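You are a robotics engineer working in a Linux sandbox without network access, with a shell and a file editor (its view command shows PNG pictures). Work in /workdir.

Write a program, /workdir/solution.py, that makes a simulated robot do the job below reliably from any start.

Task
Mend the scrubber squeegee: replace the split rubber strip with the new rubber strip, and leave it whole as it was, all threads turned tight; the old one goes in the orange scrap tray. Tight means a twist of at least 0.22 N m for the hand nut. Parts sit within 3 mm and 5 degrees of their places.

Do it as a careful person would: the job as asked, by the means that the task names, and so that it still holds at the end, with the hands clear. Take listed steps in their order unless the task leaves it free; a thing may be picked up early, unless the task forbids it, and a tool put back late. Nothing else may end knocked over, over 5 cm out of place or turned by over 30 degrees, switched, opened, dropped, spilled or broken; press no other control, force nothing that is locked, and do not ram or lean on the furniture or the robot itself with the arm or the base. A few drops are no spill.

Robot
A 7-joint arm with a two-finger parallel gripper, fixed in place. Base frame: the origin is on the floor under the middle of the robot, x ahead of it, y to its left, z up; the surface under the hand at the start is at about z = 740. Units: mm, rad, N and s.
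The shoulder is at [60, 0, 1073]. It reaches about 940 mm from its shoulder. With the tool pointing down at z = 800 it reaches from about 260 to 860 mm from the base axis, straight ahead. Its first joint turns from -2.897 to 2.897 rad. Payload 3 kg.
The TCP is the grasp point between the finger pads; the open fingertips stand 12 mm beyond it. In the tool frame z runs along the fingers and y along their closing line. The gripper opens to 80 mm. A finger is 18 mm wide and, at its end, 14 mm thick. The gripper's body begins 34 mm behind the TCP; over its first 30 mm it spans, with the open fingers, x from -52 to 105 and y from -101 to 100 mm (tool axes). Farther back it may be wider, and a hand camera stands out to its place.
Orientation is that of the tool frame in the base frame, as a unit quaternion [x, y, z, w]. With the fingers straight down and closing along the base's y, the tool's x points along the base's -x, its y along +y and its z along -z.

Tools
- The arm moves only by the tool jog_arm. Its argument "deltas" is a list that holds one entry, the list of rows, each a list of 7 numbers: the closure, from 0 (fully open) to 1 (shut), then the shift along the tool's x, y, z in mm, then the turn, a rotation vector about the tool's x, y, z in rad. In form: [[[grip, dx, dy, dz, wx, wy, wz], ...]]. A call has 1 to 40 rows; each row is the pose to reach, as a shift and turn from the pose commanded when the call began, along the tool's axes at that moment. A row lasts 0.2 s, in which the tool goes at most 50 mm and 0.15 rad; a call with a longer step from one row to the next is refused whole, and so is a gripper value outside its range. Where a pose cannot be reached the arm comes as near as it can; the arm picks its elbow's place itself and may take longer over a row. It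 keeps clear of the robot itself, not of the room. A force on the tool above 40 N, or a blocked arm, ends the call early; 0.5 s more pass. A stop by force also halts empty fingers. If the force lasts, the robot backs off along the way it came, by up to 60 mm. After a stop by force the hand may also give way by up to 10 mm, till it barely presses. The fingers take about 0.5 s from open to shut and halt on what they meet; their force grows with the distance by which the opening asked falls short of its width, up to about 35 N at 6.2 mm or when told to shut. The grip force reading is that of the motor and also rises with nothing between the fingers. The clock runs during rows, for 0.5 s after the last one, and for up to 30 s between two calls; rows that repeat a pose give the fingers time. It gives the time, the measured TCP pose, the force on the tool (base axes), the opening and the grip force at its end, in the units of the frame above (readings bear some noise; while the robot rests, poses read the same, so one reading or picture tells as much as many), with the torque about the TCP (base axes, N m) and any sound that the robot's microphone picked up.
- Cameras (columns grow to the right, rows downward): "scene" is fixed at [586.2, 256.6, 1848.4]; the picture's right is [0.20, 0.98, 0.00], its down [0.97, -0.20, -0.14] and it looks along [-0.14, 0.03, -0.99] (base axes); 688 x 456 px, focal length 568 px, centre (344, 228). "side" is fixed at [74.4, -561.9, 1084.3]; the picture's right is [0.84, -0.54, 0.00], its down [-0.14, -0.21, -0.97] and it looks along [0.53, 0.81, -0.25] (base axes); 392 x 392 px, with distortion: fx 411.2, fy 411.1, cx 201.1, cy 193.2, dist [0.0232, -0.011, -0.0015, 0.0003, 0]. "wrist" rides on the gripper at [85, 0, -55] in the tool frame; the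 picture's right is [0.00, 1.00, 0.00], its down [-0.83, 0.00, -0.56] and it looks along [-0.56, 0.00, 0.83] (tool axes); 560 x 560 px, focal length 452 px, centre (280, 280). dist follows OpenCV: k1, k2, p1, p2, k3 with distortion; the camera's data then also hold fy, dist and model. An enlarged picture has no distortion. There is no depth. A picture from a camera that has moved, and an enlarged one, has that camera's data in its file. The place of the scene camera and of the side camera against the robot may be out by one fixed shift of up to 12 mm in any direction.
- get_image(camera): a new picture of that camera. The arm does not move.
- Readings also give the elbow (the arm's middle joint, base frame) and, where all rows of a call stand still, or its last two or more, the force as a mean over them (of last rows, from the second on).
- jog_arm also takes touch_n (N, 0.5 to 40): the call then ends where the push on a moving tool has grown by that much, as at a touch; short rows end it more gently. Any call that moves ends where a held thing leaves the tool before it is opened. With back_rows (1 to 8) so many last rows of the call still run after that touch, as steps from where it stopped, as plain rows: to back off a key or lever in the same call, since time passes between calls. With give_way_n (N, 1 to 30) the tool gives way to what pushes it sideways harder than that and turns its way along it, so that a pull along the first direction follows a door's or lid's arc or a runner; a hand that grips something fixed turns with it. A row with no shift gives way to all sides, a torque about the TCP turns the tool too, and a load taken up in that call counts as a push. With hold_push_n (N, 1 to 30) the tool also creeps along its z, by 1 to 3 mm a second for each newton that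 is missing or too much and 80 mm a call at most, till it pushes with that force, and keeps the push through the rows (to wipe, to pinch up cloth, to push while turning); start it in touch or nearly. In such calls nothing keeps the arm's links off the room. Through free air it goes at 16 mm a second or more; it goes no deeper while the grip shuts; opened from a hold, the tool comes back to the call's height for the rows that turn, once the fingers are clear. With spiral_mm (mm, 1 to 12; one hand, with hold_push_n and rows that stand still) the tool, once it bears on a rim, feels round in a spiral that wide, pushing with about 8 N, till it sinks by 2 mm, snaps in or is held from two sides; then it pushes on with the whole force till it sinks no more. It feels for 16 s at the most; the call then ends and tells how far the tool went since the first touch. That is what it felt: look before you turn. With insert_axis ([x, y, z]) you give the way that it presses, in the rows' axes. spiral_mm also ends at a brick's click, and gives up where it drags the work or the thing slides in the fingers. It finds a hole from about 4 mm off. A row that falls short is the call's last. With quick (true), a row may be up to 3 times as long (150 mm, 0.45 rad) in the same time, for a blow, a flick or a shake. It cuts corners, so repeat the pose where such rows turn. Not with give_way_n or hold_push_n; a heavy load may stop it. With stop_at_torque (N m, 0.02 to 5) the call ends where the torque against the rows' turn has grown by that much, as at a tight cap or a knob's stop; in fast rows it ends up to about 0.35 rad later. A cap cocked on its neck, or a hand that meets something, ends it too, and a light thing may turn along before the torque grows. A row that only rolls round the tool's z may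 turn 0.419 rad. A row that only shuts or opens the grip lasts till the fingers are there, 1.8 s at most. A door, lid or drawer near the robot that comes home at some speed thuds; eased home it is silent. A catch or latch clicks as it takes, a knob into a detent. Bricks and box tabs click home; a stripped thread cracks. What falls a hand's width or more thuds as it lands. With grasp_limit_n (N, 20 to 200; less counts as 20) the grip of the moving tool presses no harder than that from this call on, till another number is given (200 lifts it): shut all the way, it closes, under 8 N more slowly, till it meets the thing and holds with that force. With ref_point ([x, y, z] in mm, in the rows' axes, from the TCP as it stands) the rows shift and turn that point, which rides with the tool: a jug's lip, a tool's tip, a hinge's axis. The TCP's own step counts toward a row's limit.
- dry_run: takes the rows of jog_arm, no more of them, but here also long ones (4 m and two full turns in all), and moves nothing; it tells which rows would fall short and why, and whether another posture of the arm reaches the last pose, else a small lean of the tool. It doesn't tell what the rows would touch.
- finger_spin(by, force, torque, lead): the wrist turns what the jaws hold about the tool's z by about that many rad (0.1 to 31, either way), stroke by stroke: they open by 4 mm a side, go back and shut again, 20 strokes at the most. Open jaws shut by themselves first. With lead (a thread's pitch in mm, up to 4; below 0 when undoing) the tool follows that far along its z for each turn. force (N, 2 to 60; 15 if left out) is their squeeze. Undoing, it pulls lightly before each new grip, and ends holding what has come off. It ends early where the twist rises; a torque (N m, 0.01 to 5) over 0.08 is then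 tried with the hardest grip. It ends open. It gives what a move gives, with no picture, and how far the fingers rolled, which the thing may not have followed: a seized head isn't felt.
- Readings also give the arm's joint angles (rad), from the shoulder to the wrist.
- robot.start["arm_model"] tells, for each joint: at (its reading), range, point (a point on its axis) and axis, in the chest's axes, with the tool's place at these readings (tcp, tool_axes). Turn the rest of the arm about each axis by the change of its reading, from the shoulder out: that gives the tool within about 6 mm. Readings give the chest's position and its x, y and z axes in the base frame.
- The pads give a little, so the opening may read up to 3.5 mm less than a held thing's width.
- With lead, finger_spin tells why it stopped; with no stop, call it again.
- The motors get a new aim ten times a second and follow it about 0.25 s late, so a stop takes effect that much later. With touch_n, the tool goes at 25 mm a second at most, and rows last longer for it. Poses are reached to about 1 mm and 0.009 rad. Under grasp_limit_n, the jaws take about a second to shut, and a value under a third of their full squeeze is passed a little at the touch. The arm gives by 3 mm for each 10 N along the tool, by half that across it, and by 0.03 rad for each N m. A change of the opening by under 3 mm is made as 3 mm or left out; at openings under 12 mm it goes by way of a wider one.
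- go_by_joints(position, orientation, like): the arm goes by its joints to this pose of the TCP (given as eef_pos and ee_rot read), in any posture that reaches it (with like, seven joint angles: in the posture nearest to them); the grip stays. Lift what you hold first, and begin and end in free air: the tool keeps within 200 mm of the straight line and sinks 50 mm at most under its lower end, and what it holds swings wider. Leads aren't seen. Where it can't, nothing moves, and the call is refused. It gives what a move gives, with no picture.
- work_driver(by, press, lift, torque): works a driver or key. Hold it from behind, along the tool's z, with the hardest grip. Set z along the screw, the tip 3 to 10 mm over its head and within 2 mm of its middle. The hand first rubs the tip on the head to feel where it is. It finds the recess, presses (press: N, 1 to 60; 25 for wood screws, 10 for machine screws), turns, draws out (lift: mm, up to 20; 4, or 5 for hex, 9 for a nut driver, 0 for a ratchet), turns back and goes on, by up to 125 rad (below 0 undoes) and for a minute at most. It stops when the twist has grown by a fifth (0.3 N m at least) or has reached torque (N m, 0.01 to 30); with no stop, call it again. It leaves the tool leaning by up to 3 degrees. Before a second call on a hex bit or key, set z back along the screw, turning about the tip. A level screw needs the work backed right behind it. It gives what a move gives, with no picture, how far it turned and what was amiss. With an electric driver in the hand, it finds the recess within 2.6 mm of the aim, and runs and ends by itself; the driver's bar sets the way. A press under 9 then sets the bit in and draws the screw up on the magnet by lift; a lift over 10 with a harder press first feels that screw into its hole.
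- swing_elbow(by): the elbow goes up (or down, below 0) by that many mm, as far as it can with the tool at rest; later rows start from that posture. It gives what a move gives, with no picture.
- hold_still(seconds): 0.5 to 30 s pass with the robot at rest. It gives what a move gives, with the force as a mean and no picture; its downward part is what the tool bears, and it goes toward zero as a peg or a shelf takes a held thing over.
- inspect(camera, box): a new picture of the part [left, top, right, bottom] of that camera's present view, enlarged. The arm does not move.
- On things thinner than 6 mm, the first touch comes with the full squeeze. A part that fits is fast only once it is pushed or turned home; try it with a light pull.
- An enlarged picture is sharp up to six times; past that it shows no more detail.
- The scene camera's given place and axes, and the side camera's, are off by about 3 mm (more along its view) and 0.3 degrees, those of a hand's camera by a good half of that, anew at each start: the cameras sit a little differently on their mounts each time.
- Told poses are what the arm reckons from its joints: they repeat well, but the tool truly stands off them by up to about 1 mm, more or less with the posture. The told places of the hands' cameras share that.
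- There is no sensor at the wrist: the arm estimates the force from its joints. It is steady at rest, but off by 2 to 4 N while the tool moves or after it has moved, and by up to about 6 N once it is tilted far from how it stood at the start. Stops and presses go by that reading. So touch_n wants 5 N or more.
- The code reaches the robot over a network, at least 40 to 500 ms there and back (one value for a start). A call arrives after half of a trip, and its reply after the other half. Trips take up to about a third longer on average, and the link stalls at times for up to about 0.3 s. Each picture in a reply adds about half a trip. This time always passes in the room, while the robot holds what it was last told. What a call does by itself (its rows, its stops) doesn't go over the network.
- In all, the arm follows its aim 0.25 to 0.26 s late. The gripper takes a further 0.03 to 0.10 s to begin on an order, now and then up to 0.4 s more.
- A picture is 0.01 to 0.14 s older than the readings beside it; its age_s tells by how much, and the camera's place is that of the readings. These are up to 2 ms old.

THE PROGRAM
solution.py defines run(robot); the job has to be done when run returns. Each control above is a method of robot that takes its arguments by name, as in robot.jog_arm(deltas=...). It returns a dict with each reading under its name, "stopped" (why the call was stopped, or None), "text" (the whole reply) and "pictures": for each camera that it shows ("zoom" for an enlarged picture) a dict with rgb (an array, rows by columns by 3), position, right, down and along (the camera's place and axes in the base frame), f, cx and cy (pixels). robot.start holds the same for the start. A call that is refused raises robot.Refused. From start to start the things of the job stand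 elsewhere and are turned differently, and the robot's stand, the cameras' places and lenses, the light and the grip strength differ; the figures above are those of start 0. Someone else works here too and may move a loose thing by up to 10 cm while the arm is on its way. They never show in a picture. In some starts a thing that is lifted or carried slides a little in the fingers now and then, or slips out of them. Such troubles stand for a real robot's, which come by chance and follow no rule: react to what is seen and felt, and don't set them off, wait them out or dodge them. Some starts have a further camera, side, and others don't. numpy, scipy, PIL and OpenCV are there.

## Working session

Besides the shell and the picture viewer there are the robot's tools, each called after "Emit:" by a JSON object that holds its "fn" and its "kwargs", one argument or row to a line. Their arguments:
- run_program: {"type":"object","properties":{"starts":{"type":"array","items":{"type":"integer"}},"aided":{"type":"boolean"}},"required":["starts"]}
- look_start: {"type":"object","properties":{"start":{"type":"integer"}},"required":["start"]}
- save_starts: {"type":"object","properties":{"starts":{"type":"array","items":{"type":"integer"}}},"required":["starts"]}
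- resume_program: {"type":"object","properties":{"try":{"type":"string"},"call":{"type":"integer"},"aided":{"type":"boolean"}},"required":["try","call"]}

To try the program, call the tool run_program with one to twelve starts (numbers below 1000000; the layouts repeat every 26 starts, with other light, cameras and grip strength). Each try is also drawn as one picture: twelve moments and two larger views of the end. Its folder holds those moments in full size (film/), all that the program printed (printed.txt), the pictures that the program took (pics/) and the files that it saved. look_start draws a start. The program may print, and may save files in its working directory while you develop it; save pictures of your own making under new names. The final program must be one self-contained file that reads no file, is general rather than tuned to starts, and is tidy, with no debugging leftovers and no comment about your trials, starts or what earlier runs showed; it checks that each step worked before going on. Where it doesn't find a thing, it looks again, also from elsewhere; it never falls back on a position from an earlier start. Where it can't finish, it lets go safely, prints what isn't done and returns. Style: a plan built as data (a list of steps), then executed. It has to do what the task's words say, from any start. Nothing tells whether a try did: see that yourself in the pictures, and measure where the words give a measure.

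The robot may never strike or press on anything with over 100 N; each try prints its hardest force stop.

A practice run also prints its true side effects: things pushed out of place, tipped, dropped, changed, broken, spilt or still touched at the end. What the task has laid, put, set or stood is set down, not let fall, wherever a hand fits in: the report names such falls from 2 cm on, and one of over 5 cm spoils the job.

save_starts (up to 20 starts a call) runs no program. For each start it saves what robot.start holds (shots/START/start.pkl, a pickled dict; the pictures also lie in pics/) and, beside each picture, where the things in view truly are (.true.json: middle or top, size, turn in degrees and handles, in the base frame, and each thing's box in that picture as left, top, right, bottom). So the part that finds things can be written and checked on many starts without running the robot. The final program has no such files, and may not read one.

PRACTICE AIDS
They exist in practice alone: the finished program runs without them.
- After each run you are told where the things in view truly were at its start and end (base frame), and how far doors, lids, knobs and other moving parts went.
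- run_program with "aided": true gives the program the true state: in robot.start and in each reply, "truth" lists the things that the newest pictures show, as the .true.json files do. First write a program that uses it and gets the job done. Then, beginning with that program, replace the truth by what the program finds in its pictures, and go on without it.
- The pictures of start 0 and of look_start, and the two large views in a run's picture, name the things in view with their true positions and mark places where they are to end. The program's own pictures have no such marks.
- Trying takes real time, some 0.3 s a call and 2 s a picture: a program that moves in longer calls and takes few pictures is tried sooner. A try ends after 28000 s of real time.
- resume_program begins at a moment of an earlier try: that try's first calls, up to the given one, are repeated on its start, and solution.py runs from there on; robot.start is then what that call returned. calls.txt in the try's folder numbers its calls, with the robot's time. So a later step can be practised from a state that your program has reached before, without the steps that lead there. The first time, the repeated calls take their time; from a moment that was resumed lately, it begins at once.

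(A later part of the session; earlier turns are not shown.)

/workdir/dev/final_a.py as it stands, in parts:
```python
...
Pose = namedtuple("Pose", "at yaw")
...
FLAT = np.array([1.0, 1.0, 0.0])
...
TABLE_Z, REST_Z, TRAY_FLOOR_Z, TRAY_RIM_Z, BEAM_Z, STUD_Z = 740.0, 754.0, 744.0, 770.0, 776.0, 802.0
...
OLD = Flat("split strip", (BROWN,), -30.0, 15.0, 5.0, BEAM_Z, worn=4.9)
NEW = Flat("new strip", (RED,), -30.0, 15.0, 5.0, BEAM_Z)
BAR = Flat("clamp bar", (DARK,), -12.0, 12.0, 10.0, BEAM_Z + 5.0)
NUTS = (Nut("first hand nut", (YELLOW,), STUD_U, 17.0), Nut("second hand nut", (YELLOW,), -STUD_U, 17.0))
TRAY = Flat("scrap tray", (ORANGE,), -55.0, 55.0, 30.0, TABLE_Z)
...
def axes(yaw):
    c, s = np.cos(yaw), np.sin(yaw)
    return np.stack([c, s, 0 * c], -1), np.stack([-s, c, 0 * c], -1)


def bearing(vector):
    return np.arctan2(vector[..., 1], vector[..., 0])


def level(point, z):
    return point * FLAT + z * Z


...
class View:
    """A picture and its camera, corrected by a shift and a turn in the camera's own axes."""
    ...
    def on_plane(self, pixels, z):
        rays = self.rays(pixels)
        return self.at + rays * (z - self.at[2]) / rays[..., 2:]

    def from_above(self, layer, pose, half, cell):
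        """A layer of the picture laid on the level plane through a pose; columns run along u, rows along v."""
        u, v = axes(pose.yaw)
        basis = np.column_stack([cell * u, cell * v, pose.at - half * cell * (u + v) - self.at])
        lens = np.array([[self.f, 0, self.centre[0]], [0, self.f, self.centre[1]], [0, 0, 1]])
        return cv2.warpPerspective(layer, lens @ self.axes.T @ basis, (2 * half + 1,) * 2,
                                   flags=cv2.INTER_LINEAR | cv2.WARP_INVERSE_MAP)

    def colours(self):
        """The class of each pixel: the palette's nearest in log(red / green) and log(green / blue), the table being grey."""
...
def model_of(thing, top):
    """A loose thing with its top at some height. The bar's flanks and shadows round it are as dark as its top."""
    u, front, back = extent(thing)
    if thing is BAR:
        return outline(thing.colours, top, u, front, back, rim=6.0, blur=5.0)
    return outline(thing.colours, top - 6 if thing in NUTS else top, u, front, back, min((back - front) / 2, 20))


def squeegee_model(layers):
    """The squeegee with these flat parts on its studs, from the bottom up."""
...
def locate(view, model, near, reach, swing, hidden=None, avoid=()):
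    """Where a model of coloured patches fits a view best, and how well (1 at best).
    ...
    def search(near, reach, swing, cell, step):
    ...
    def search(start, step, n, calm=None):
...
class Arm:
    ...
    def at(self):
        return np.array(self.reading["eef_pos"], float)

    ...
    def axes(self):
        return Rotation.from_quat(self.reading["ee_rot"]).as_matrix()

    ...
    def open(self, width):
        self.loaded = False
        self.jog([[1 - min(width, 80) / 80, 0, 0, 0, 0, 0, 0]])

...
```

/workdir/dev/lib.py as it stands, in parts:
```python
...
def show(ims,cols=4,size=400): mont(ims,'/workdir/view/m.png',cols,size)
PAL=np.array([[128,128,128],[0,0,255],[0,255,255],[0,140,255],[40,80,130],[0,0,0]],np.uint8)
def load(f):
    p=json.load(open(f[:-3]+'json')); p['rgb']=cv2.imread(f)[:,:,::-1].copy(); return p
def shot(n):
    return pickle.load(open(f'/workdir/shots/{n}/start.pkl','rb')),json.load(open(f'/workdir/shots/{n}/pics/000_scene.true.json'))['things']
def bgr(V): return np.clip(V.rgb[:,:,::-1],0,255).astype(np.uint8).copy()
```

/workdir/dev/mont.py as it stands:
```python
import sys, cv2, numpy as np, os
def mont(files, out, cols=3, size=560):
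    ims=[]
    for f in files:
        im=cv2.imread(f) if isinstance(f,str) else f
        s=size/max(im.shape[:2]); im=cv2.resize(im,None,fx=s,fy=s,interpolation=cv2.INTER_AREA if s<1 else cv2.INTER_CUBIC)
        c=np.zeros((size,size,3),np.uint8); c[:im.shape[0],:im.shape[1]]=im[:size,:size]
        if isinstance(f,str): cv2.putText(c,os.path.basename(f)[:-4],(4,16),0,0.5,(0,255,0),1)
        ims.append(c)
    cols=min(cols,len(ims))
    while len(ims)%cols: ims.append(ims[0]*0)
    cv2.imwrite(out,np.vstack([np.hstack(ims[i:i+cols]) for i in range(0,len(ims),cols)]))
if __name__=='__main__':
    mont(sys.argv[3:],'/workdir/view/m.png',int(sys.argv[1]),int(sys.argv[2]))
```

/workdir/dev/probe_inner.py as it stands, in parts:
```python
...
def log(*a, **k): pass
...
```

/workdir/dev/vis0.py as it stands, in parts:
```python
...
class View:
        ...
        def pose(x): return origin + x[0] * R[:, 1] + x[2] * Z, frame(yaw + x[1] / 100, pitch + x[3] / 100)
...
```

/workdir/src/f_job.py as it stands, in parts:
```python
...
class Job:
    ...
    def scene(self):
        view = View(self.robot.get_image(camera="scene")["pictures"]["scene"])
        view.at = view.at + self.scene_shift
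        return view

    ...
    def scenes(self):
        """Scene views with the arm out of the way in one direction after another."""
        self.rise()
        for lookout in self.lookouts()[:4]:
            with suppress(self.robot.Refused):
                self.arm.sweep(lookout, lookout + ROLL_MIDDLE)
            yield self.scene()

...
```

Emit:
{"fn": "run_program", "kwargs": {
  "starts": [500,501,502,503,504,505,506,507,508,509,510,511]
}}

```text
start 500: the program ran to its end; ended at 958 s after 561 calls; force stops 0; side effects: none; picture: runs/083_start500/film.png
truly, at the start (base frame, mm): scrubber squeegee middle [246.0, 571.0, 771.0], turned -50.0 degrees; new rubber strip middle [35.0, 799.0, 756.0], turned -140.0 degrees; clamp bar middle [235.0, 562.0, 786.0], turned -50.0 degrees; hand nut middle [171.0, 638.0, 799.0], turned -50.0 degrees; hand nut middle [300.0, 485.0, 799.0], turned -50.0 degrees; split rubber strip middle [230.0, 557.0, 778.0], turned -50.0 degrees; orange scrap tray top [561.0, 382.0, 744.0], turned -45.0 degrees; scrap tray middle [561.0, 382.0, 755.0], turned -45.0 degrees
truly, at the end (base frame, mm): scrubber squeegee middle [240.0, 573.0, 771.0], turned -51.0 degrees; new rubber strip middle [223.0, 559.0, 778.0], turned -51.0 degrees; clamp bar middle [229.0, 564.0, 786.0], turned -51.0 degrees; hand nut middle [166.0, 641.0, 799.0], turned -159.0 degrees; hand nut middle [293.0, 487.0, 799.0], turned 103.0 degrees; split rubber strip middle [561.0, 383.0, 746.0], turned -135.0 degrees; orange scrap tray top [562.0, 381.0, 744.0], turned -45.0 degrees
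screw the second hand nut on tight: the nut is not where it should be
The squeegee is mended.

start 501: the program ran to its end; ended at 1066 s after 620 calls; force stops 0; side effects: none; picture: runs/083_start501/film.png
truly, at the start (base frame, mm): scrubber squeegee middle [277.0, 671.0, 771.0], turned -33.0 degrees; new rubber strip middle [9.0, 828.0, 756.0], turned -123.0 degrees; clamp bar middle [269.0, 659.0, 786.0], turned -33.0 degrees; hand nut middle [186.0, 714.0, 799.0], turned -33.0 degrees; hand nut middle [353.0, 605.0, 799.0], turned -33.0 degrees; split rubber strip middle [265.0, 653.0, 778.0], turned -33.0 degrees; orange scrap tray top [519.0, 409.0, 744.0], turned -47.0 degrees
truly, at the end (base frame, mm): scrubber squeegee middle [276.0, 674.0, 771.0], turned -34.0 degrees; new rubber strip middle [264.0, 658.0, 778.0], turned -34.0 degrees; clamp bar middle [269.0, 664.0, 786.0], turned -34.0 degrees; hand nut middle [186.0, 719.0, 799.0], turned -77.0 degrees; hand nut middle [351.0, 606.0, 799.0], turned -33.0 degrees; split rubber strip middle [520.0, 412.0, 746.0], turned -137.0 degrees; orange scrap tray top [519.0, 409.0, 744.0], turned -47.0 degrees
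lay the new strip on the studs: the part slipped out of the fingers
The squeegee is mended.

start 502: the program ran to its end; ended at 711 s after 397 calls; force stops 0; side effects: none; picture: runs/083_start502/film.png
truly, at the start (base frame, mm): scrubber squeegee middle [366.0, -167.0, 771.0], turned -138.0 degrees; new rubber strip middle [685.0, 70.0, 756.0], turned 136.0 degrees; clamp bar middle [356.0, -157.0, 786.0], turned -138.0 degrees; hand nut middle [430.0, -90.0, 799.0], turned -138.0 degrees; hand nut middle [282.0, -224.0, 799.0], turned -138.0 degrees; split rubber strip middle [351.0, -152.0, 778.0], turned -138.0 degrees; orange scrap tray top [234.0, -413.0, 744.0], turned -128.0 degrees; scrap tray middle [234.0, -413.0, 755.0], turned -128.0 degrees; squeegee leaflet middle [672.0, -350.0, 873.0], turned -154.0 degrees
truly, at the end (base frame, mm): scrubber squeegee middle [364.0, -169.0, 771.0], turned -138.0 degrees; new rubber strip middle [685.0, 70.0, 756.0], turned 136.0 degrees; clamp bar middle [355.0, -158.0, 786.0], turned -138.0 degrees; hand nut middle [493.0, -177.0, 748.0], turned -115.0 degrees; hand nut middle [593.0, -155.0, 748.0], turned 101.0 degrees; split rubber strip middle [350.0, -153.0, 778.0], turned -138.0 degrees; orange scrap tray top [234.0, -413.0, 744.0], turned -128.0 degrees; scrap tray middle [234.0, -413.0, 755.0], turned -128.0 degrees; squeegee leaflet middle [672.0, -350.0, 873.0], turned -154.0 degrees
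gauge the cameras: the squeegee, the new strip and the tray are not all to be seen
gauge the cameras: the squeegee, the new strip and the tray are not all to be seen
gauge the cameras: the squeegee, the new strip and the tray are not all to be seen
gauge the cameras: the squeegee, the new strip and the tray are not all to be seen
gauge the cameras: the squeegee, the new strip and the tray are not all to be seen
gauge the cameras: the squeegee, the new strip and the tray are not all to be seen
gauge the cameras: the squeegee, the new strip and the tray are not all to be seen
gauge the cameras: the squeegee, the new strip and the tray are not all to be seen
gauge the cameras: the squeegee, the new strip and the tray are not all to be seen
take off the clamp bar: the studs are not where they should be
take off the clamp bar: the fingers came down on something
take off the clamp bar: the fingers came down on something
take off the clamp bar: the fingers came down on something
take off the clamp bar: the studs are not where they should be
take off the clamp bar: the studs are not where they should be
take off the clamp bar: the studs are not where they should be
take off the clamp bar: the studs are not where they should be
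take off the clamp bar: the fingers came down on something
take off the clamp bar: the studs are not where they should be
Not done: take off the clamp bar; put the split strip in the scrap tray; lay the new strip on the studs; lay the clamp bar on the studs; screw the first hand nut on tight; screw the second hand nut on tight; stand clear

start 503: the program ran to its end; ended at 996 s after 577 calls; force stops 0; side effects: none; picture: runs/083_start503/film.png
truly, at the start (base frame, mm): scrubber squeegee middle [500.0, 264.0, 771.0], turned -96.0 degrees; new rubber strip middle [520.0, 574.0, 756.0], turned 174.0 degrees; clamp bar middle [486.0, 266.0, 786.0], turned -96.0 degrees; hand nut middle [497.0, 365.0, 799.0], turned -96.0 degrees; hand nut middle [476.0, 166.0, 799.0], turned -96.0 degrees; split rubber strip middle [479.0, 267.0, 778.0], turned -96.0 degrees; orange scrap tray top [511.0, -113.0, 744.0], turned -92.0 degrees; squeegee leaflet middle [747.0, 227.0, 873.0], turned -90.0 degrees
truly, at the end (base frame, mm): scrubber squeegee middle [497.0, 259.0, 771.0], turned -97.0 degrees; new rubber strip middle [475.0, 262.0, 778.0], turned -98.0 degrees; clamp bar middle [483.0, 261.0, 786.0], turned -97.0 degrees; hand nut middle [496.0, 360.0, 799.0], turned -112.0 degrees; hand nut middle [470.0, 162.0, 799.0], turned -125.0 degrees; split rubber strip middle [512.0, -112.0, 746.0], turned 179.0 degrees; orange scrap tray top [511.0, -114.0, 744.0], turned -92.0 degrees; scrap tray middle [511.0, -114.0, 755.0], turned -92.0 degrees
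The squeegee is mended.

start 504: the program ran to its end; ended at 1032 s after 556 calls; force stops 0; side effects: none; picture: runs/083_start504/film.png
truly, at the start (base frame, mm): scrubber squeegee middle [213.0, 650.0, 771.0], turned -52.0 degrees; new rubber strip middle [20.0, 781.0, 756.0], turned -147.0 degrees; clamp bar middle [202.0, 641.0, 786.0], turned -52.0 degrees; hand nut middle [141.0, 720.0, 799.0], turned -52.0 degrees; hand nut middle [264.0, 563.0, 799.0], turned -52.0 degrees; split rubber strip middle [196.0, 637.0, 778.0], turned -52.0 degrees; orange scrap tray top [507.0, 291.0, 744.0], turned -37.0 degrees
truly, at the end (base frame, mm): scrubber squeegee middle [210.0, 646.0, 771.0], turned -54.0 degrees; new rubber strip middle [192.0, 634.0, 778.0], turned -53.0 degrees; clamp bar middle [198.0, 638.0, 786.0], turned -53.0 degrees; hand nut middle [139.0, 718.0, 799.0], turned -60.0 degrees; hand nut middle [258.0, 557.0, 799.0], turned -75.0 degrees; split rubber strip middle [507.0, 290.0, 746.0], turned -128.0 degrees; orange scrap tray top [507.0, 291.0, 744.0], turned -37.0 degrees
lay the clamp bar on the studs: the edges of the clamp bar are not where they should be
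The squeegee is mended.

start 505: the program ran to its end; ended at 1050 s after 607 calls; force stops 1, the hardest at 40 N; side effects: none; picture: runs/083_start505/film.png
truly, at the start (base frame, mm): scrubber squeegee middle [461.0, 211.0, 771.0], turned -107.0 degrees; new rubber strip middle [537.0, 512.0, 756.0], turned 163.0 degrees; clamp bar middle [448.0, 215.0, 786.0], turned -107.0 degrees; hand nut middle [477.0, 311.0, 799.0], turned -107.0 degrees; hand nut middle [419.0, 120.0, 799.0], turned -107.0 degrees; split rubber strip middle [441.0, 217.0, 778.0], turned -107.0 degrees; orange scrap tray top [487.0, -124.0, 744.0], turned -79.0 degrees; scrap tray middle [487.0, -124.0, 755.0], turned -79.0 degrees; squeegee leaflet middle [723.0, 201.0, 873.0], turned -94.0 degrees
truly, at the end (base frame, mm): scrubber squeegee middle [460.0, 213.0, 771.0], turned -107.0 degrees; new rubber strip middle [440.0, 219.0, 778.0], turned -107.0 degrees; clamp bar middle [447.0, 216.0, 786.0], turned -107.0 degrees; hand nut middle [476.0, 312.0, 799.0], turned 76.0 degrees; hand nut middle [417.0, 121.0, 799.0], turned -130.0 degrees; split rubber strip middle [487.0, -123.0, 746.0], turned -169.0 degrees; orange scrap tray top [487.0, -124.0, 744.0], turned -79.0 degrees; scrap tray middle [487.0, -124.0, 755.0], turned -79.0 degrees
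screw the first hand nut on tight: stopped in row 1: the force on the tool passed its limit at 40 N (the readings are from after the stop); the commanded pose is now the measured one
The squeegee is mended.

start 506: the program ran to its end; ended at 976 s after 587 calls; force stops 1, the hardest at 40 N; side effects: none; picture: runs/083_start506/film.png
truly, at the start (base frame, mm): scrubber squeegee middle [492.0, 263.0, 771.0], turned -82.0 degrees; new rubber strip middle [435.0, 568.0, 756.0], turned -172.0 degrees; clamp bar middle [479.0, 261.0, 786.0], turned -82.0 degrees; hand nut middle [464.0, 360.0, 799.0], turned -82.0 degrees; hand nut middle [493.0, 162.0, 799.0], turned -82.0 degrees; split rubber strip middle [471.0, 260.0, 778.0], turned -82.0 degrees; orange scrap tray top [513.0, -10.0, 744.0], turned -92.0 degrees; scrap tray middle [513.0, -10.0, 755.0], turned -92.0 degrees
truly, at the end (base frame, mm): scrubber squeegee middle [490.0, 270.0, 771.0], turned -82.0 degrees; new rubber strip middle [470.0, 267.0, 778.0], turned -82.0 degrees; clamp bar middle [476.0, 268.0, 786.0], turned -82.0 degrees; hand nut middle [463.0, 367.0, 799.0], turned -149.0 degrees; hand nut middle [490.0, 169.0, 799.0], turned 71.0 degrees; split rubber strip middle [514.0, -9.0, 746.0], turned 178.0 degrees; orange scrap tray top [513.0, -10.0, 744.0], turned -92.0 degrees; scrap tray middle [513.0, -10.0, 755.0], turned -92.0 degrees
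screw the second hand nut on tight: the nut is not where it should be
The squeegee is mended.

start 507: the program ran to its end; ended at 911 s after 516 calls; force stops 0; side effects: none; picture: runs/083_start507/film.png
truly, at the start (base frame, mm): scrubber squeegee middle [342.0, 543.0, 771.0], turned -41.0 degrees; new rubber strip middle [100.0, 737.0, 756.0], turned -131.0 degrees; clamp bar middle [333.0, 532.0, 786.0], turned -41.0 degrees; hand nut middle [258.0, 598.0, 799.0], turned -41.0 degrees; hand nut middle [408.0, 467.0, 799.0], turned -41.0 degrees; split rubber strip middle [328.0, 527.0, 778.0], turned -41.0 degrees; orange scrap tray top [548.0, 334.0, 744.0], turned -36.0 degrees; strip rest middle [100.0, 737.0, 747.0], turned -131.0 degrees
truly, at the end (base frame, mm): scrubber squeegee middle [344.0, 546.0, 771.0], turned -41.0 degrees; new rubber strip middle [329.0, 530.0, 778.0], turned -41.0 degrees; clamp bar middle [334.0, 537.0, 786.0], turned -41.0 degrees; hand nut middle [260.0, 602.0, 799.0], turned -61.0 degrees; hand nut middle [410.0, 469.0, 799.0], turned -45.0 degrees; split rubber strip middle [545.0, 336.0, 746.0], turned -125.0 degrees; orange scrap tray top [548.0, 334.0, 744.0], turned -36.0 degrees
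The squeegee is mended.

start 508: the program ran to its end; ended at 1033 s after 586 calls; force stops 0; side effects: none; picture: runs/083_start508/film.png
truly, at the start (base frame, mm): scrubber squeegee middle [343.0, 558.0, 771.0], turned -29.0 degrees; new rubber strip middle [64.0, 694.0, 756.0], turned -119.0 degrees; clamp bar middle [336.0, 546.0, 786.0], turned -29.0 degrees; hand nut middle [248.0, 593.0, 799.0], turned -29.0 degrees; hand nut middle [424.0, 498.0, 799.0], turned -29.0 degrees; split rubber strip middle [332.0, 539.0, 778.0], turned -29.0 degrees; orange scrap tray top [577.0, 341.0, 744.0], turned -39.0 degrees; scrap tray middle [577.0, 341.0, 755.0], turned -39.0 degrees
truly, at the end (base frame, mm): scrubber squeegee middle [340.0, 561.0, 771.0], turned -29.0 degrees; new rubber strip middle [330.0, 544.0, 778.0], turned -29.0 degrees; clamp bar middle [333.0, 550.0, 786.0], turned -29.0 degrees; hand nut middle [246.0, 598.0, 799.0], turned -175.0 degrees; hand nut middle [420.0, 500.0, 799.0], turned 132.0 degrees; split rubber strip middle [577.0, 344.0, 746.0], turned -129.0 degrees; orange scrap tray top [577.0, 341.0, 744.0], turned -39.0 degrees
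The squeegee is mended.

start 509: the program ran to its end; ended at 969 s after 516 calls; force stops 0; side effects: none; picture: runs/083_start509/film.png
truly, at the start (base frame, mm): scrubber squeegee middle [206.0, 555.0, 771.0], turned -54.0 degrees; new rubber strip middle [64.0, 717.0, 756.0], turned -147.0 degrees; clamp bar middle [195.0, 546.0, 786.0], turned -54.0 degrees; hand nut middle [136.0, 627.0, 799.0], turned -54.0 degrees; hand nut middle [254.0, 466.0, 799.0], turned -54.0 degrees; split rubber strip middle [189.0, 542.0, 778.0], turned -54.0 degrees; orange scrap tray top [366.0, 344.0, 744.0], turned -45.0 degrees; strip rest middle [64.0, 717.0, 747.0], turned -147.0 degrees
truly, at the end (base frame, mm): scrubber squeegee middle [206.0, 549.0, 771.0], turned -55.0 degrees; new rubber strip middle [188.0, 537.0, 778.0], turned -55.0 degrees; clamp bar middle [196.0, 541.0, 786.0], turned -55.0 degrees; hand nut middle [138.0, 624.0, 799.0], turned 120.0 degrees; hand nut middle [251.0, 459.0, 799.0], turned -81.0 degrees; split rubber strip middle [365.0, 344.0, 746.0], turned -134.0 degrees; orange scrap tray top [367.0, 344.0, 744.0], turned -45.0 degrees
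The squeegee is mended.

start 510: the program ran to its end; ended at 1036 s after 572 calls; force stops 0; side effects: none; picture: runs/083_start510/film.png
truly, at the start (base frame, mm): scrubber squeegee middle [583.0, 209.0, 771.0], turned -97.0 degrees; new rubber strip middle [609.0, 519.0, 756.0], turned 173.0 degrees; clamp bar middle [569.0, 211.0, 786.0], turned -97.0 degrees; hand nut middle [582.0, 310.0, 799.0], turned -97.0 degrees; hand nut middle [556.0, 112.0, 799.0], turned -97.0 degrees; split rubber strip middle [561.0, 212.0, 778.0], turned -97.0 degrees; orange scrap tray top [617.0, -160.0, 744.0], turned -95.0 degrees
truly, at the end (base frame, mm): scrubber squeegee middle [579.0, 207.0, 771.0], turned -97.0 degrees; new rubber strip middle [557.0, 209.0, 778.0], turned -97.0 degrees; clamp bar middle [565.0, 208.0, 786.0], turned -97.0 degrees; hand nut middle [578.0, 307.0, 799.0], turned -115.0 degrees; hand nut middle [553.0, 109.0, 799.0], turned -128.0 degrees; split rubber strip middle [617.0, -161.0, 746.0], turned 175.0 degrees; orange scrap tray top [617.0, -160.0, 744.0], turned -95.0 degrees
The squeegee is mended.

start 511: the program ran to its end; ended at 961 s after 577 calls; force stops 0; side effects: none; picture: runs/083_start511/film.png
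truly, at the start (base frame, mm): scrubber squeegee middle [559.0, -135.0, 771.0], turned -152.0 degrees; new rubber strip middle [825.0, 24.0, 756.0], turned 118.0 degrees; clamp bar middle [553.0, -123.0, 786.0], turned -152.0 degrees; hand nut middle [641.0, -75.0, 799.0], turned -152.0 degrees; hand nut middle [465.0, -170.0, 799.0], turned -152.0 degrees; split rubber strip middle [549.0, -116.0, 778.0], turned -152.0 degrees; orange scrap tray top [343.0, -397.0, 744.0], turned -131.0 degrees
truly, at the end (base frame, mm): scrubber squeegee middle [558.0, -138.0, 771.0], turned -153.0 degrees; new rubber strip middle [550.0, -119.0, 778.0], turned -153.0 degrees; clamp bar middle [552.0, -125.0, 786.0], turned -152.0 degrees; hand nut middle [641.0, -80.0, 799.0], turned 32.0 degrees; hand nut middle [463.0, -171.0, 799.0], turned -169.0 degrees; split rubber strip middle [344.0, -397.0, 746.0], turned 139.0 degrees; orange scrap tray top [343.0, -397.0, 744.0], turned -131.0 degrees
The squeegee is mended.
```

```bash
cd /workdir; ls runs/083_start502/pics/*.png | xargs -n1 basename | tr '\n' ' ' | cut -c1-1500; cat > /tmp/t1.py <<'EOF'
exec(open('/workdir/dev/lib.py').read())
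np.set_printoptions(precision=2,suppress=True)
fs=sorted(glob.glob('/workdir/runs/083_start502/pics/*scene.png'))
ims=[]
for f in fs[1:6]:
    V=View(load(f)); work=Pose(V.on_plane(V.centre,TABLE_Z),0.0)
    sq,s=locate(V,squeegee_model([OLD,BAR]),work,400,np.pi); out=[sq.at,round(np.degrees(sq.yaw)),round(s,2)]
    for thing,top in ((NEW,REST_Z+5),(TRAY,TRAY_RIM_Z)):
        p,fit=locate(V,model_of(thing,top),Pose(level(sq.at,top),sq.yaw-np.pi/2),650,np.pi/2); out+=[p.at,round(fit,2)]
    print(os.path.basename(f),*out)
V=View(load(fs[1])); W=View(load(fs[-1]))
show([bgr(V),PAL[V.colours()],bgr(W),PAL[W.colours()]],2,688)
EOF
python /tmp/t1.py
```

```text
000_scene.png 000_side.png 000_wrist.png 002_scene.png 004_scene.png 006_scene.png 008_scene.png 010_scene.png 012_scene.png 014_scene.png 016_scene.png 018_scene.png 020_scene.png 022_scene.png 024_scene.png 026_scene.png 028_scene.png 030_scene.png 032_scene.png 034_scene.png 036_scene.png 038_scene.png 040_scene.png 042_scene.png 044_scene.png 046_scene.png 048_scene.png 050_scene.png 052_scene.png 054_scene.png 056_scene.png 058_scene.png 060_scene.png 062_scene.png 064_scene.png 066_scene.png 068_scene.png 070_scene.png 072_scene.png 074_scene.png 076_scene.png 079_wrist.png 082_wrist.png 084_wrist.png 086_wrist.png 089_wrist.png 091_wrist.png 093_wrist.png 095_wrist.png 097_wrist.png 100_wrist.png 102_wrist.png 104_wrist.png 109_scene.png 111_scene.png 114_wrist.png 116_wrist.png 152_wrist.png 154_wrist.png 167_wrist.png 169_wrist.png 174_wrist.png 183_scene.png 186_wrist.png 188_wrist.png 224_wrist.png 226_wrist.png 238_wrist.png 240_wrist.png 245_wrist.png 253_scene.png 256_wrist.png 258_wrist.png 260_wrist.png 262_wrist.png 264_wrist.png 266_wrist.png 270_scene.png 273_wrist.png 275_wrist.png 277_wrist.png 279_wrist.png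 287_scene.png 290_wrist.png 292_wrist.png 294_wrist.png 296_wrist.png 303_scene.png 306_wrist.png 308_wrist.png 310_wrist.png 312_wrist.png 319_scene.png 322_wrist.png 324_wrist.png 326_wrist.png 328_wrist.png 330_wrist.png 332_wrist.png 336_scene.png 339_wrist.png 341_wrist.png 343_wrist.png 345_wrist.png 347_wrist.png 349_wrist.png 353_scene.png 356
002_scene.png [192.32 -50.51 740.  ] 90 0.58 [697.84  92.54 759.  ] 0.9 [ 233.03 -403.96  770.  ] 0.92
004_scene.png [ 359.38 -141.8   740.  ] -138 0.6 [689.61  81.58 759.  ] 0.9 [ 235.12 -403.91  770.  ] 0.92
006_scene.png [192.31 -49.51 740.  ] 90 0.58 [697.84  92.13 759.  ] 0.9 [ 233.27 -404.35  770.  ] 0.92
008_scene.png [ 379.29 -172.4   740.  ] -137 0.58 [688.76  81.7  759.  ] 0.9 [ 235.33 -404.22  770.  ] 0.91
010_scene.png [192.26 -50.11 740.  ] 91 0.57 [697.93  92.84 759.  ] 0.9 [ 233.82 -404.22  770.  ] 0.92
```

View /workdir/view/m.png

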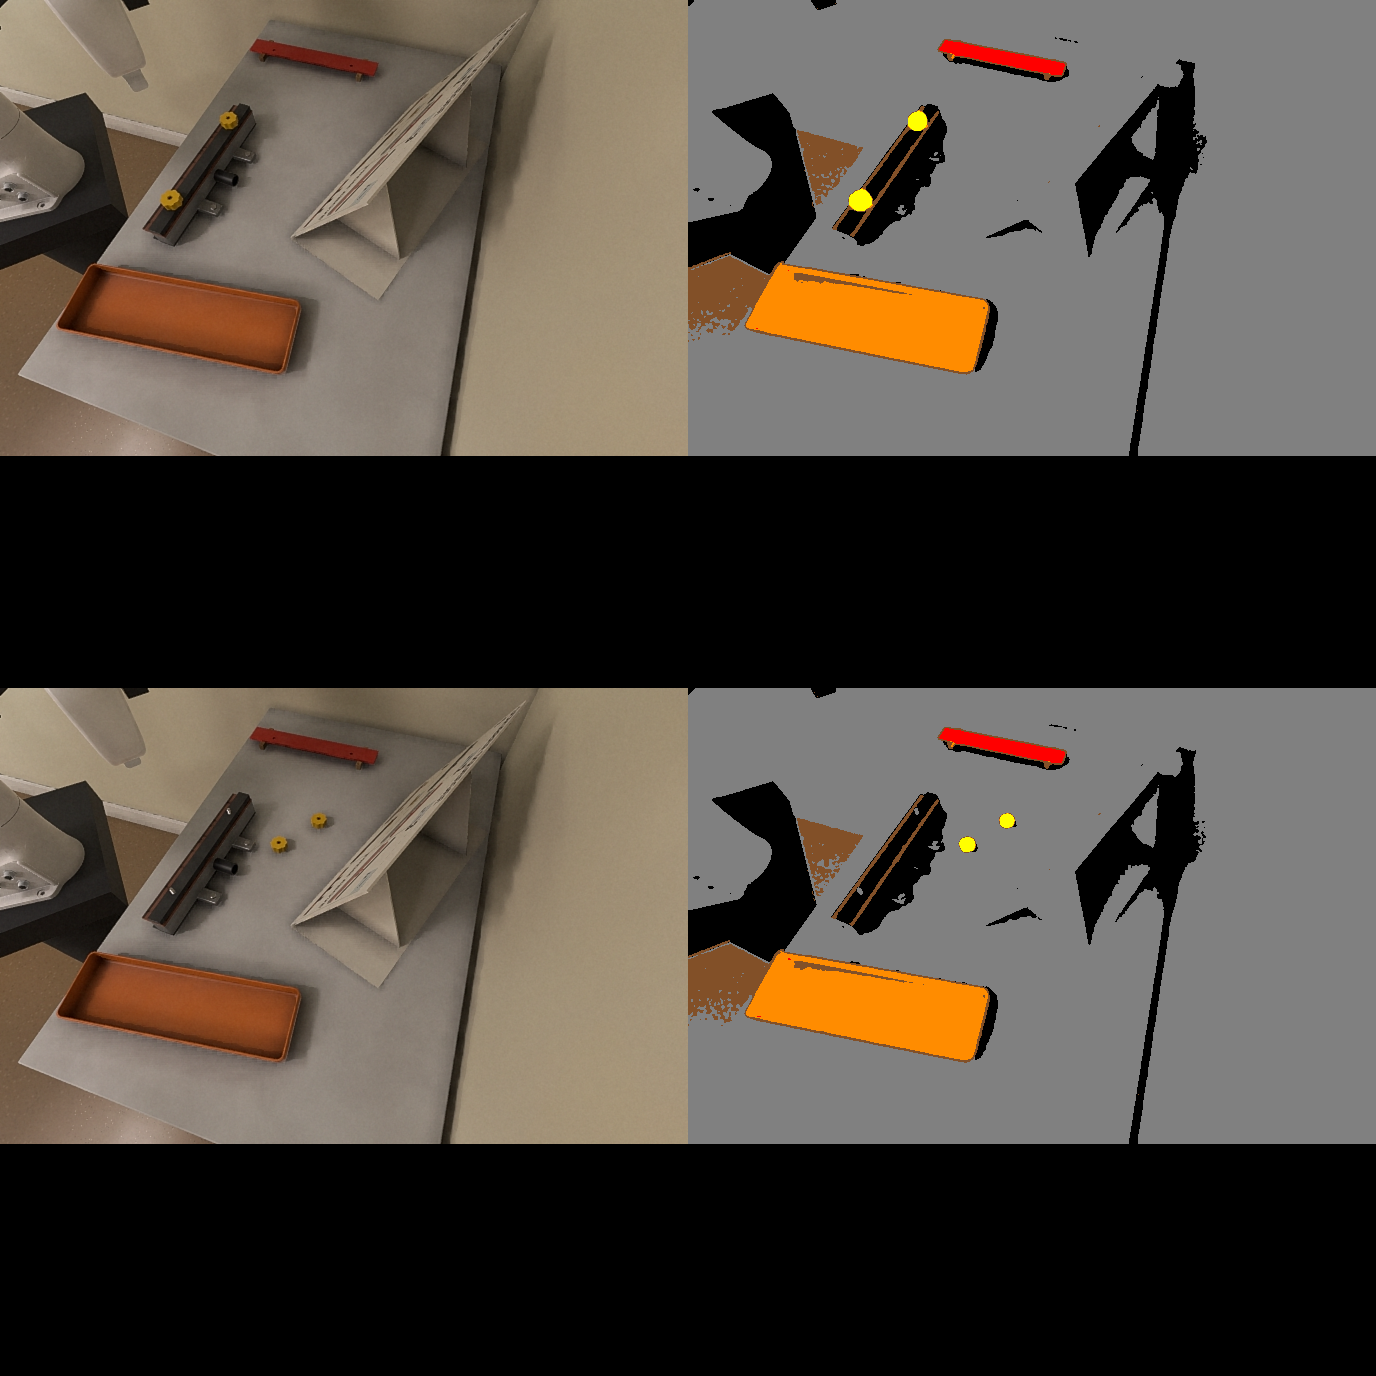

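```bash
cd /workdir; cat > /tmp/t1.py <<'EOF'
exec(open('/workdir/dev/lib.py').read())
np.set_printoptions(precision=2,suppress=True)
d='/workdir/runs/083_start502/pics/'
show([cv2.imread(d+'%d_wrist.png'%n) for n in (256,258,273,275,277,279)],6,260)
import re
out=[]
for d in sorted(glob.glob('/workdir/runs/0[678]*_start*')):
    if not os.path.exists(d+'/log.txt') or d.split('/')[-1][:3] not in ('064','074','075','078','080','082'): continue
    s=[float(l.split()[-1]) for l in open(d+'/log.txt') if 'survey squeegee' in l]
    out.append((min(s),d.split('/')[-1],s))
for o in sorted(out)[:14]: print(o[1],o[2])
EOF
python /tmp/t1.py; python -c "
import json;print(json.load(open('/workdir/runs/083_start502/pics/002_scene.json')))"; ls shots | wc -l
```

```text
080_start428 [0.76, 0.76, 0.76, 0.79, 0.83, 0.94, 0.39, 0.57, 0.57, 0.56, 0.91, 0.75, 0.71, 0.69]
064_start216 [0.88, 0.88, 0.88, 0.88, 0.89, 0.93, 0.95, 0.41, 0.93, 0.84, 0.85, 0.84]
080_start435 [0.77, 0.78, 0.78, 0.79, 0.84, 0.87, 0.46, 0.51, 0.86, 0.9, 0.86, 0.86, 0.79]
075_start411 [0.76, 0.76, 0.77, 0.81, 0.85, 0.93, 0.58, 0.91, 0.66, 0.63, 0.61]
064_start212 [0.74, 0.74, 0.79, 0.84, 0.92, 0.62, 0.91, 0.68, 0.65, 0.62]
082_start447 [0.77, 0.77, 0.77, 0.8, 0.84, 0.94, 0.62, 0.91, 0.69, 0.68, 0.65]
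075_start400 [0.81, 0.81, 0.81, 0.86, 0.9, 0.95, 0.82, 0.93, 0.63, 0.72, 0.71, 0.68]
080_start431 [0.8, 0.8, 0.8, 0.82, 0.85, 0.95, 0.64, 0.94, 0.77, 0.74, 0.72]
078_start420 [0.78, 0.78, 0.78, 0.82, 0.85, 0.95, 0.71, 0.93, 0.74, 0.71, 0.68]
064_start209 [0.81, 0.8, 0.84, 0.86, 0.94, 0.71, 0.92, 0.73, 0.72, 0.7]
082_start444 [0.85, 0.85, 0.85, 0.87, 0.92, 0.94, 0.91, 0.9, 0.92, 0.92, 0.77, 0.74, 0.72]
075_start402 [0.82, 0.82, 0.82, 0.85, 0.88, 0.92, 0.81, 0.92, 0.76, 0.74, 0.73]
074_start225 [0.86, 0.86, 0.88, 0.91, 0.93, 0.91, 0.92, 0.79, 0.77, 0.75]
075_start404 [0.83, 0.82, 0.82, 0.86, 0.88, 0.94, 0.83, 0.91, 0.81, 0.78, 0.75]
{'position': [402.6, -645.0, 1312.6], 'right': [0.8884, -0.4591, 0.0], 'down': [-0.4043, -0.7824, -0.4736], 'along': [0.2174, 0.4208, -0.8807], 'f': 342.5, 'cx': 344.0, 'cy': 228.0, 'age_s': 0.081}
127
```

View /workdir/view/m.png

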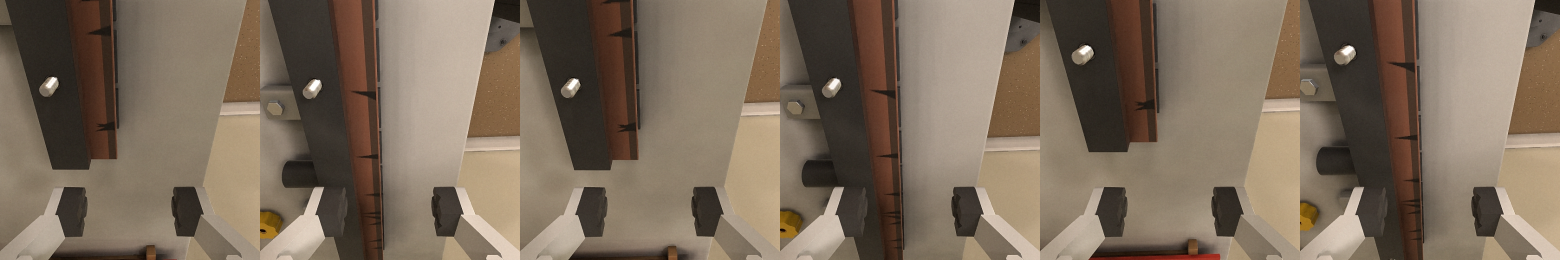

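Emit:
{"fn": "save_starts", "kwargs": {
  "starts": [502,600,601,602,603,604,605,606,607,608,609,610,611,612,613,614,615,616,617,618]
}}

```text
shots/502: start.pkl, pics/000_scene.true.json, pics/000_wrist.true.json, pics/000_side.true.json
shots/600: start.pkl, pics/000_scene.true.json, pics/000_wrist.true.json, pics/000_side.true.json
shots/601: start.pkl, pics/000_scene.true.json, pics/000_wrist.true.json, pics/000_side.true.json
shots/602: start.pkl, pics/000_scene.true.json, pics/000_wrist.true.json, pics/000_side.true.json
shots/603: start.pkl, pics/000_scene.true.json, pics/000_wrist.true.json, pics/000_side.true.json
shots/604: start.pkl, pics/000_scene.true.json, pics/000_wrist.true.json, pics/000_side.true.json
shots/605: start.pkl, pics/000_scene.true.json, pics/000_wrist.true.json, pics/000_side.true.json
shots/606: start.pkl, pics/000_scene.true.json, pics/000_wrist.true.json, pics/000_side.true.json
shots/607: start.pkl, pics/000_scene.true.json, pics/000_wrist.true.json, pics/000_side.true.json
shots/608: start.pkl, pics/000_scene.true.json, pics/000_wrist.true.json, pics/000_side.true.json
shots/609: start.pkl, pics/000_scene.true.json, pics/000_wrist.true.json, pics/000_side.true.json
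shots/610: start.pkl, pics/000_scene.true.json, pics/000_wrist.true.json, pics/000_side.true.json
shots/611: start.pkl, pics/000_scene.true.json, pics/000_wrist.true.json, pics/000_side.true.json
shots/612: start.pkl, pics/000_scene.true.json, pics/000_wrist.true.json, pics/000_side.true.json
shots/613: start.pkl, pics/000_scene.true.json, pics/000_wrist.true.json, pics/000_side.true.json
shots/614: start.pkl, pics/000_scene.true.json, pics/000_wrist.true.json, pics/000_side.true.json
shots/615: start.pkl, pics/000_scene.true.json, pics/000_wrist.true.json, pics/000_side.true.json
shots/616: start.pkl, pics/000_scene.true.json, pics/000_wrist.true.json, pics/000_side.true.json
shots/617: start.pkl, pics/000_scene.true.json, pics/000_wrist.true.json, pics/000_side.true.json
shots/618: start.pkl, pics/000_scene.true.json, pics/000_wrist.true.json, pics/000_side.true.json
```

```bash
cd /workdir; cat > dev/scenes.py <<'EOF'
# dataset of scene pictures per stage, with the squeegee's pose (from the hand camera's stud measurements)
exec(open('/workdir/dev/lib.py').read())
import re
np.set_printoptions(precision=2,suppress=True,linewidth=200)
STAGES={'take off the first hand nut':([OLD,BAR],NUTS),'take off the second hand nut':([OLD,BAR],NUTS[1:]),'take off the clamp bar':([OLD,BAR],()),'put the split strip in the scrap tray':([OLD],()),
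 'lay the new strip on the studs':([],()),'lay the clamp bar on the studs':([NEW],()),'screw the first hand nut on tight':([NEW,BAR],()),'screw the second hand nut on tight':([NEW,BAR],NUTS[:1]),'stand clear':([NEW,BAR],NUTS)}
def nums(s): return np.array(re.findall(r'-?\d+\.\d*',s),float)
def dataset():
    out=[]
    for d in sorted(glob.glob('/workdir/runs/*_start*')):
        name=d.split('/')[-1]
        if name[:3] not in ('056','064','074','075','078','080','082') or name=='078_start423': continue
        L=open(d+'/log.txt').read().split('\n')
        if not any('stand clear' in l for l in L): continue
        fs=sorted((g for g in glob.glob(d+'/pics/*.png') if not os.path.basename(g).startswith('000')),key=lambda g:int(os.path.basename(g).split('_')[0]))
        studs=[(i,nums(l.split('studs')[1])[:6].reshape(2,3)) for i,l in enumerate(L) if '  studs ' in l]
        shift=nums([l for l in L if '  mount ' in l][-1])[-6:].reshape(2,3).mean(0)*FLAT
        for i,l in enumerate(L):
            if 'STEP' in l and l.split('STEP ')[1] in STAGES:
                k=int(re.search(r'p(\d+)',l).group(1)); t=min(studs,key=lambda s:abs(s[0]-i))[1]
                if 'scene' in fs[k]: out.append((name,l.split('STEP ')[1],fs[k],shift,Pose(level(t.mean(0),TABLE_Z),bearing(t[1]-t[0]))))
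    return out
def view_of(e):
    V=View(load(e[2])); V.at=V.at+e[3]; return V
def slant(V,pose): return ((V.at-pose.at)@axes(pose.yaw)[1])/(V.at[2]-785)
def shot_entry(n):
    th=json.load(open(f'/workdir/shots/{n}/pics/000_scene.true.json'))['things']; b=[t for t in th if t['name']=='clamp bar']
    if not b: return None
    return (f'shot{n}','take off the first hand nut',f'/workdir/shots/{n}/pics/000_scene.png',np.zeros(3),Pose(level(np.array(b[0].get('centre',b[0].get('middle'))),TABLE_Z),np.radians(b[0]['yaw'])))
EOF
cat > /tmp/t1.py <<'EOF'
exec(open('/workdir/dev/scenes.py').read())
D=dataset(); print(len(D))
S={}
for e in D: S.setdefault(e[0],[]).append(e)
def sl(e):
    p=json.load(open(e[2][:-3]+'json')); return ((np.array(p['position'])-e[4].at)@axes(e[4].yaw)[1])/(p['position'][2]-785)
order=sorted(S,key=lambda n:sl(S[n][0])); print(np.array([sl(S[n][0]) for n in order]))
sh=[shot_entry(int(n)) for n in os.listdir('/workdir/shots')]; print(np.percentile([sl(e) for e in sh if e],[0,5,25,50,75,95,100]))
rows=[]
for n in [order[i] for i in (0,3,len(order)//3,2*len(order)//3,-6,-3,-2,-1)]:
    row=[]
    for st in ('take off the clamp bar','lay the new strip on the studs','screw the first hand nut on tight'):
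        e=[e for e in S[n] if e[1]==st][0]; V=view_of(e); P=Pose(level(e[4].at,781),e[4].yaw)
        a=V.from_above(np.clip(bgr(V)*1.3,0,255).astype(np.uint8),P,200,1.0)[120:300]; b=V.from_above(PAL[V.colours()],P,200,1.0)[120:300]
        im=np.hstack([a[:,20:220],b[:,220:380]]).copy()
        for v in (-30,-12,12): cv2.line(im,(0,80+v),(12,80+v),(0,255,0),1); cv2.line(im,(345,80+v),(360,80+v),(0,255,0),1)
        cv2.putText(im,'%s %.2f'%(n[9:],sl(e)),(2,12),0,0.45,(255,255,0),1); row.append(im[:150])
    rows.append(np.hstack(row))
cv2.imwrite('/workdir/view/m.png',np.vstack(rows))
EOF
python /tmp/t1.py
```

```text
729
[-0.4  -0.4  -0.39 -0.39 -0.38 -0.37 -0.37 -0.36 -0.36 -0.36 -0.36 -0.36 -0.35 -0.34 -0.34 -0.33 -0.33 -0.33 -0.32 -0.32 -0.32 -0.31 -0.31 -0.31 -0.31 -0.3  -0.3  -0.3  -0.3  -0.3  -0.3  -0.3  -0.29
 -0.29 -0.29 -0.29 -0.29 -0.29 -0.28 -0.27 -0.26 -0.26 -0.26 -0.26 -0.26 -0.26 -0.25 -0.24 -0.24 -0.23 -0.23 -0.22 -0.2  -0.2  -0.19 -0.18 -0.15 -0.13 -0.13 -0.13 -0.12 -0.05 -0.04 -0.02  0.01  0.03
  0.04  0.05  0.08  0.08  0.09  0.1   0.11  0.11  0.15  0.16  0.19  0.19  0.2   0.2   0.26]
[-0.42 -0.38 -0.31 -0.24  0.01  0.17  0.75]
```

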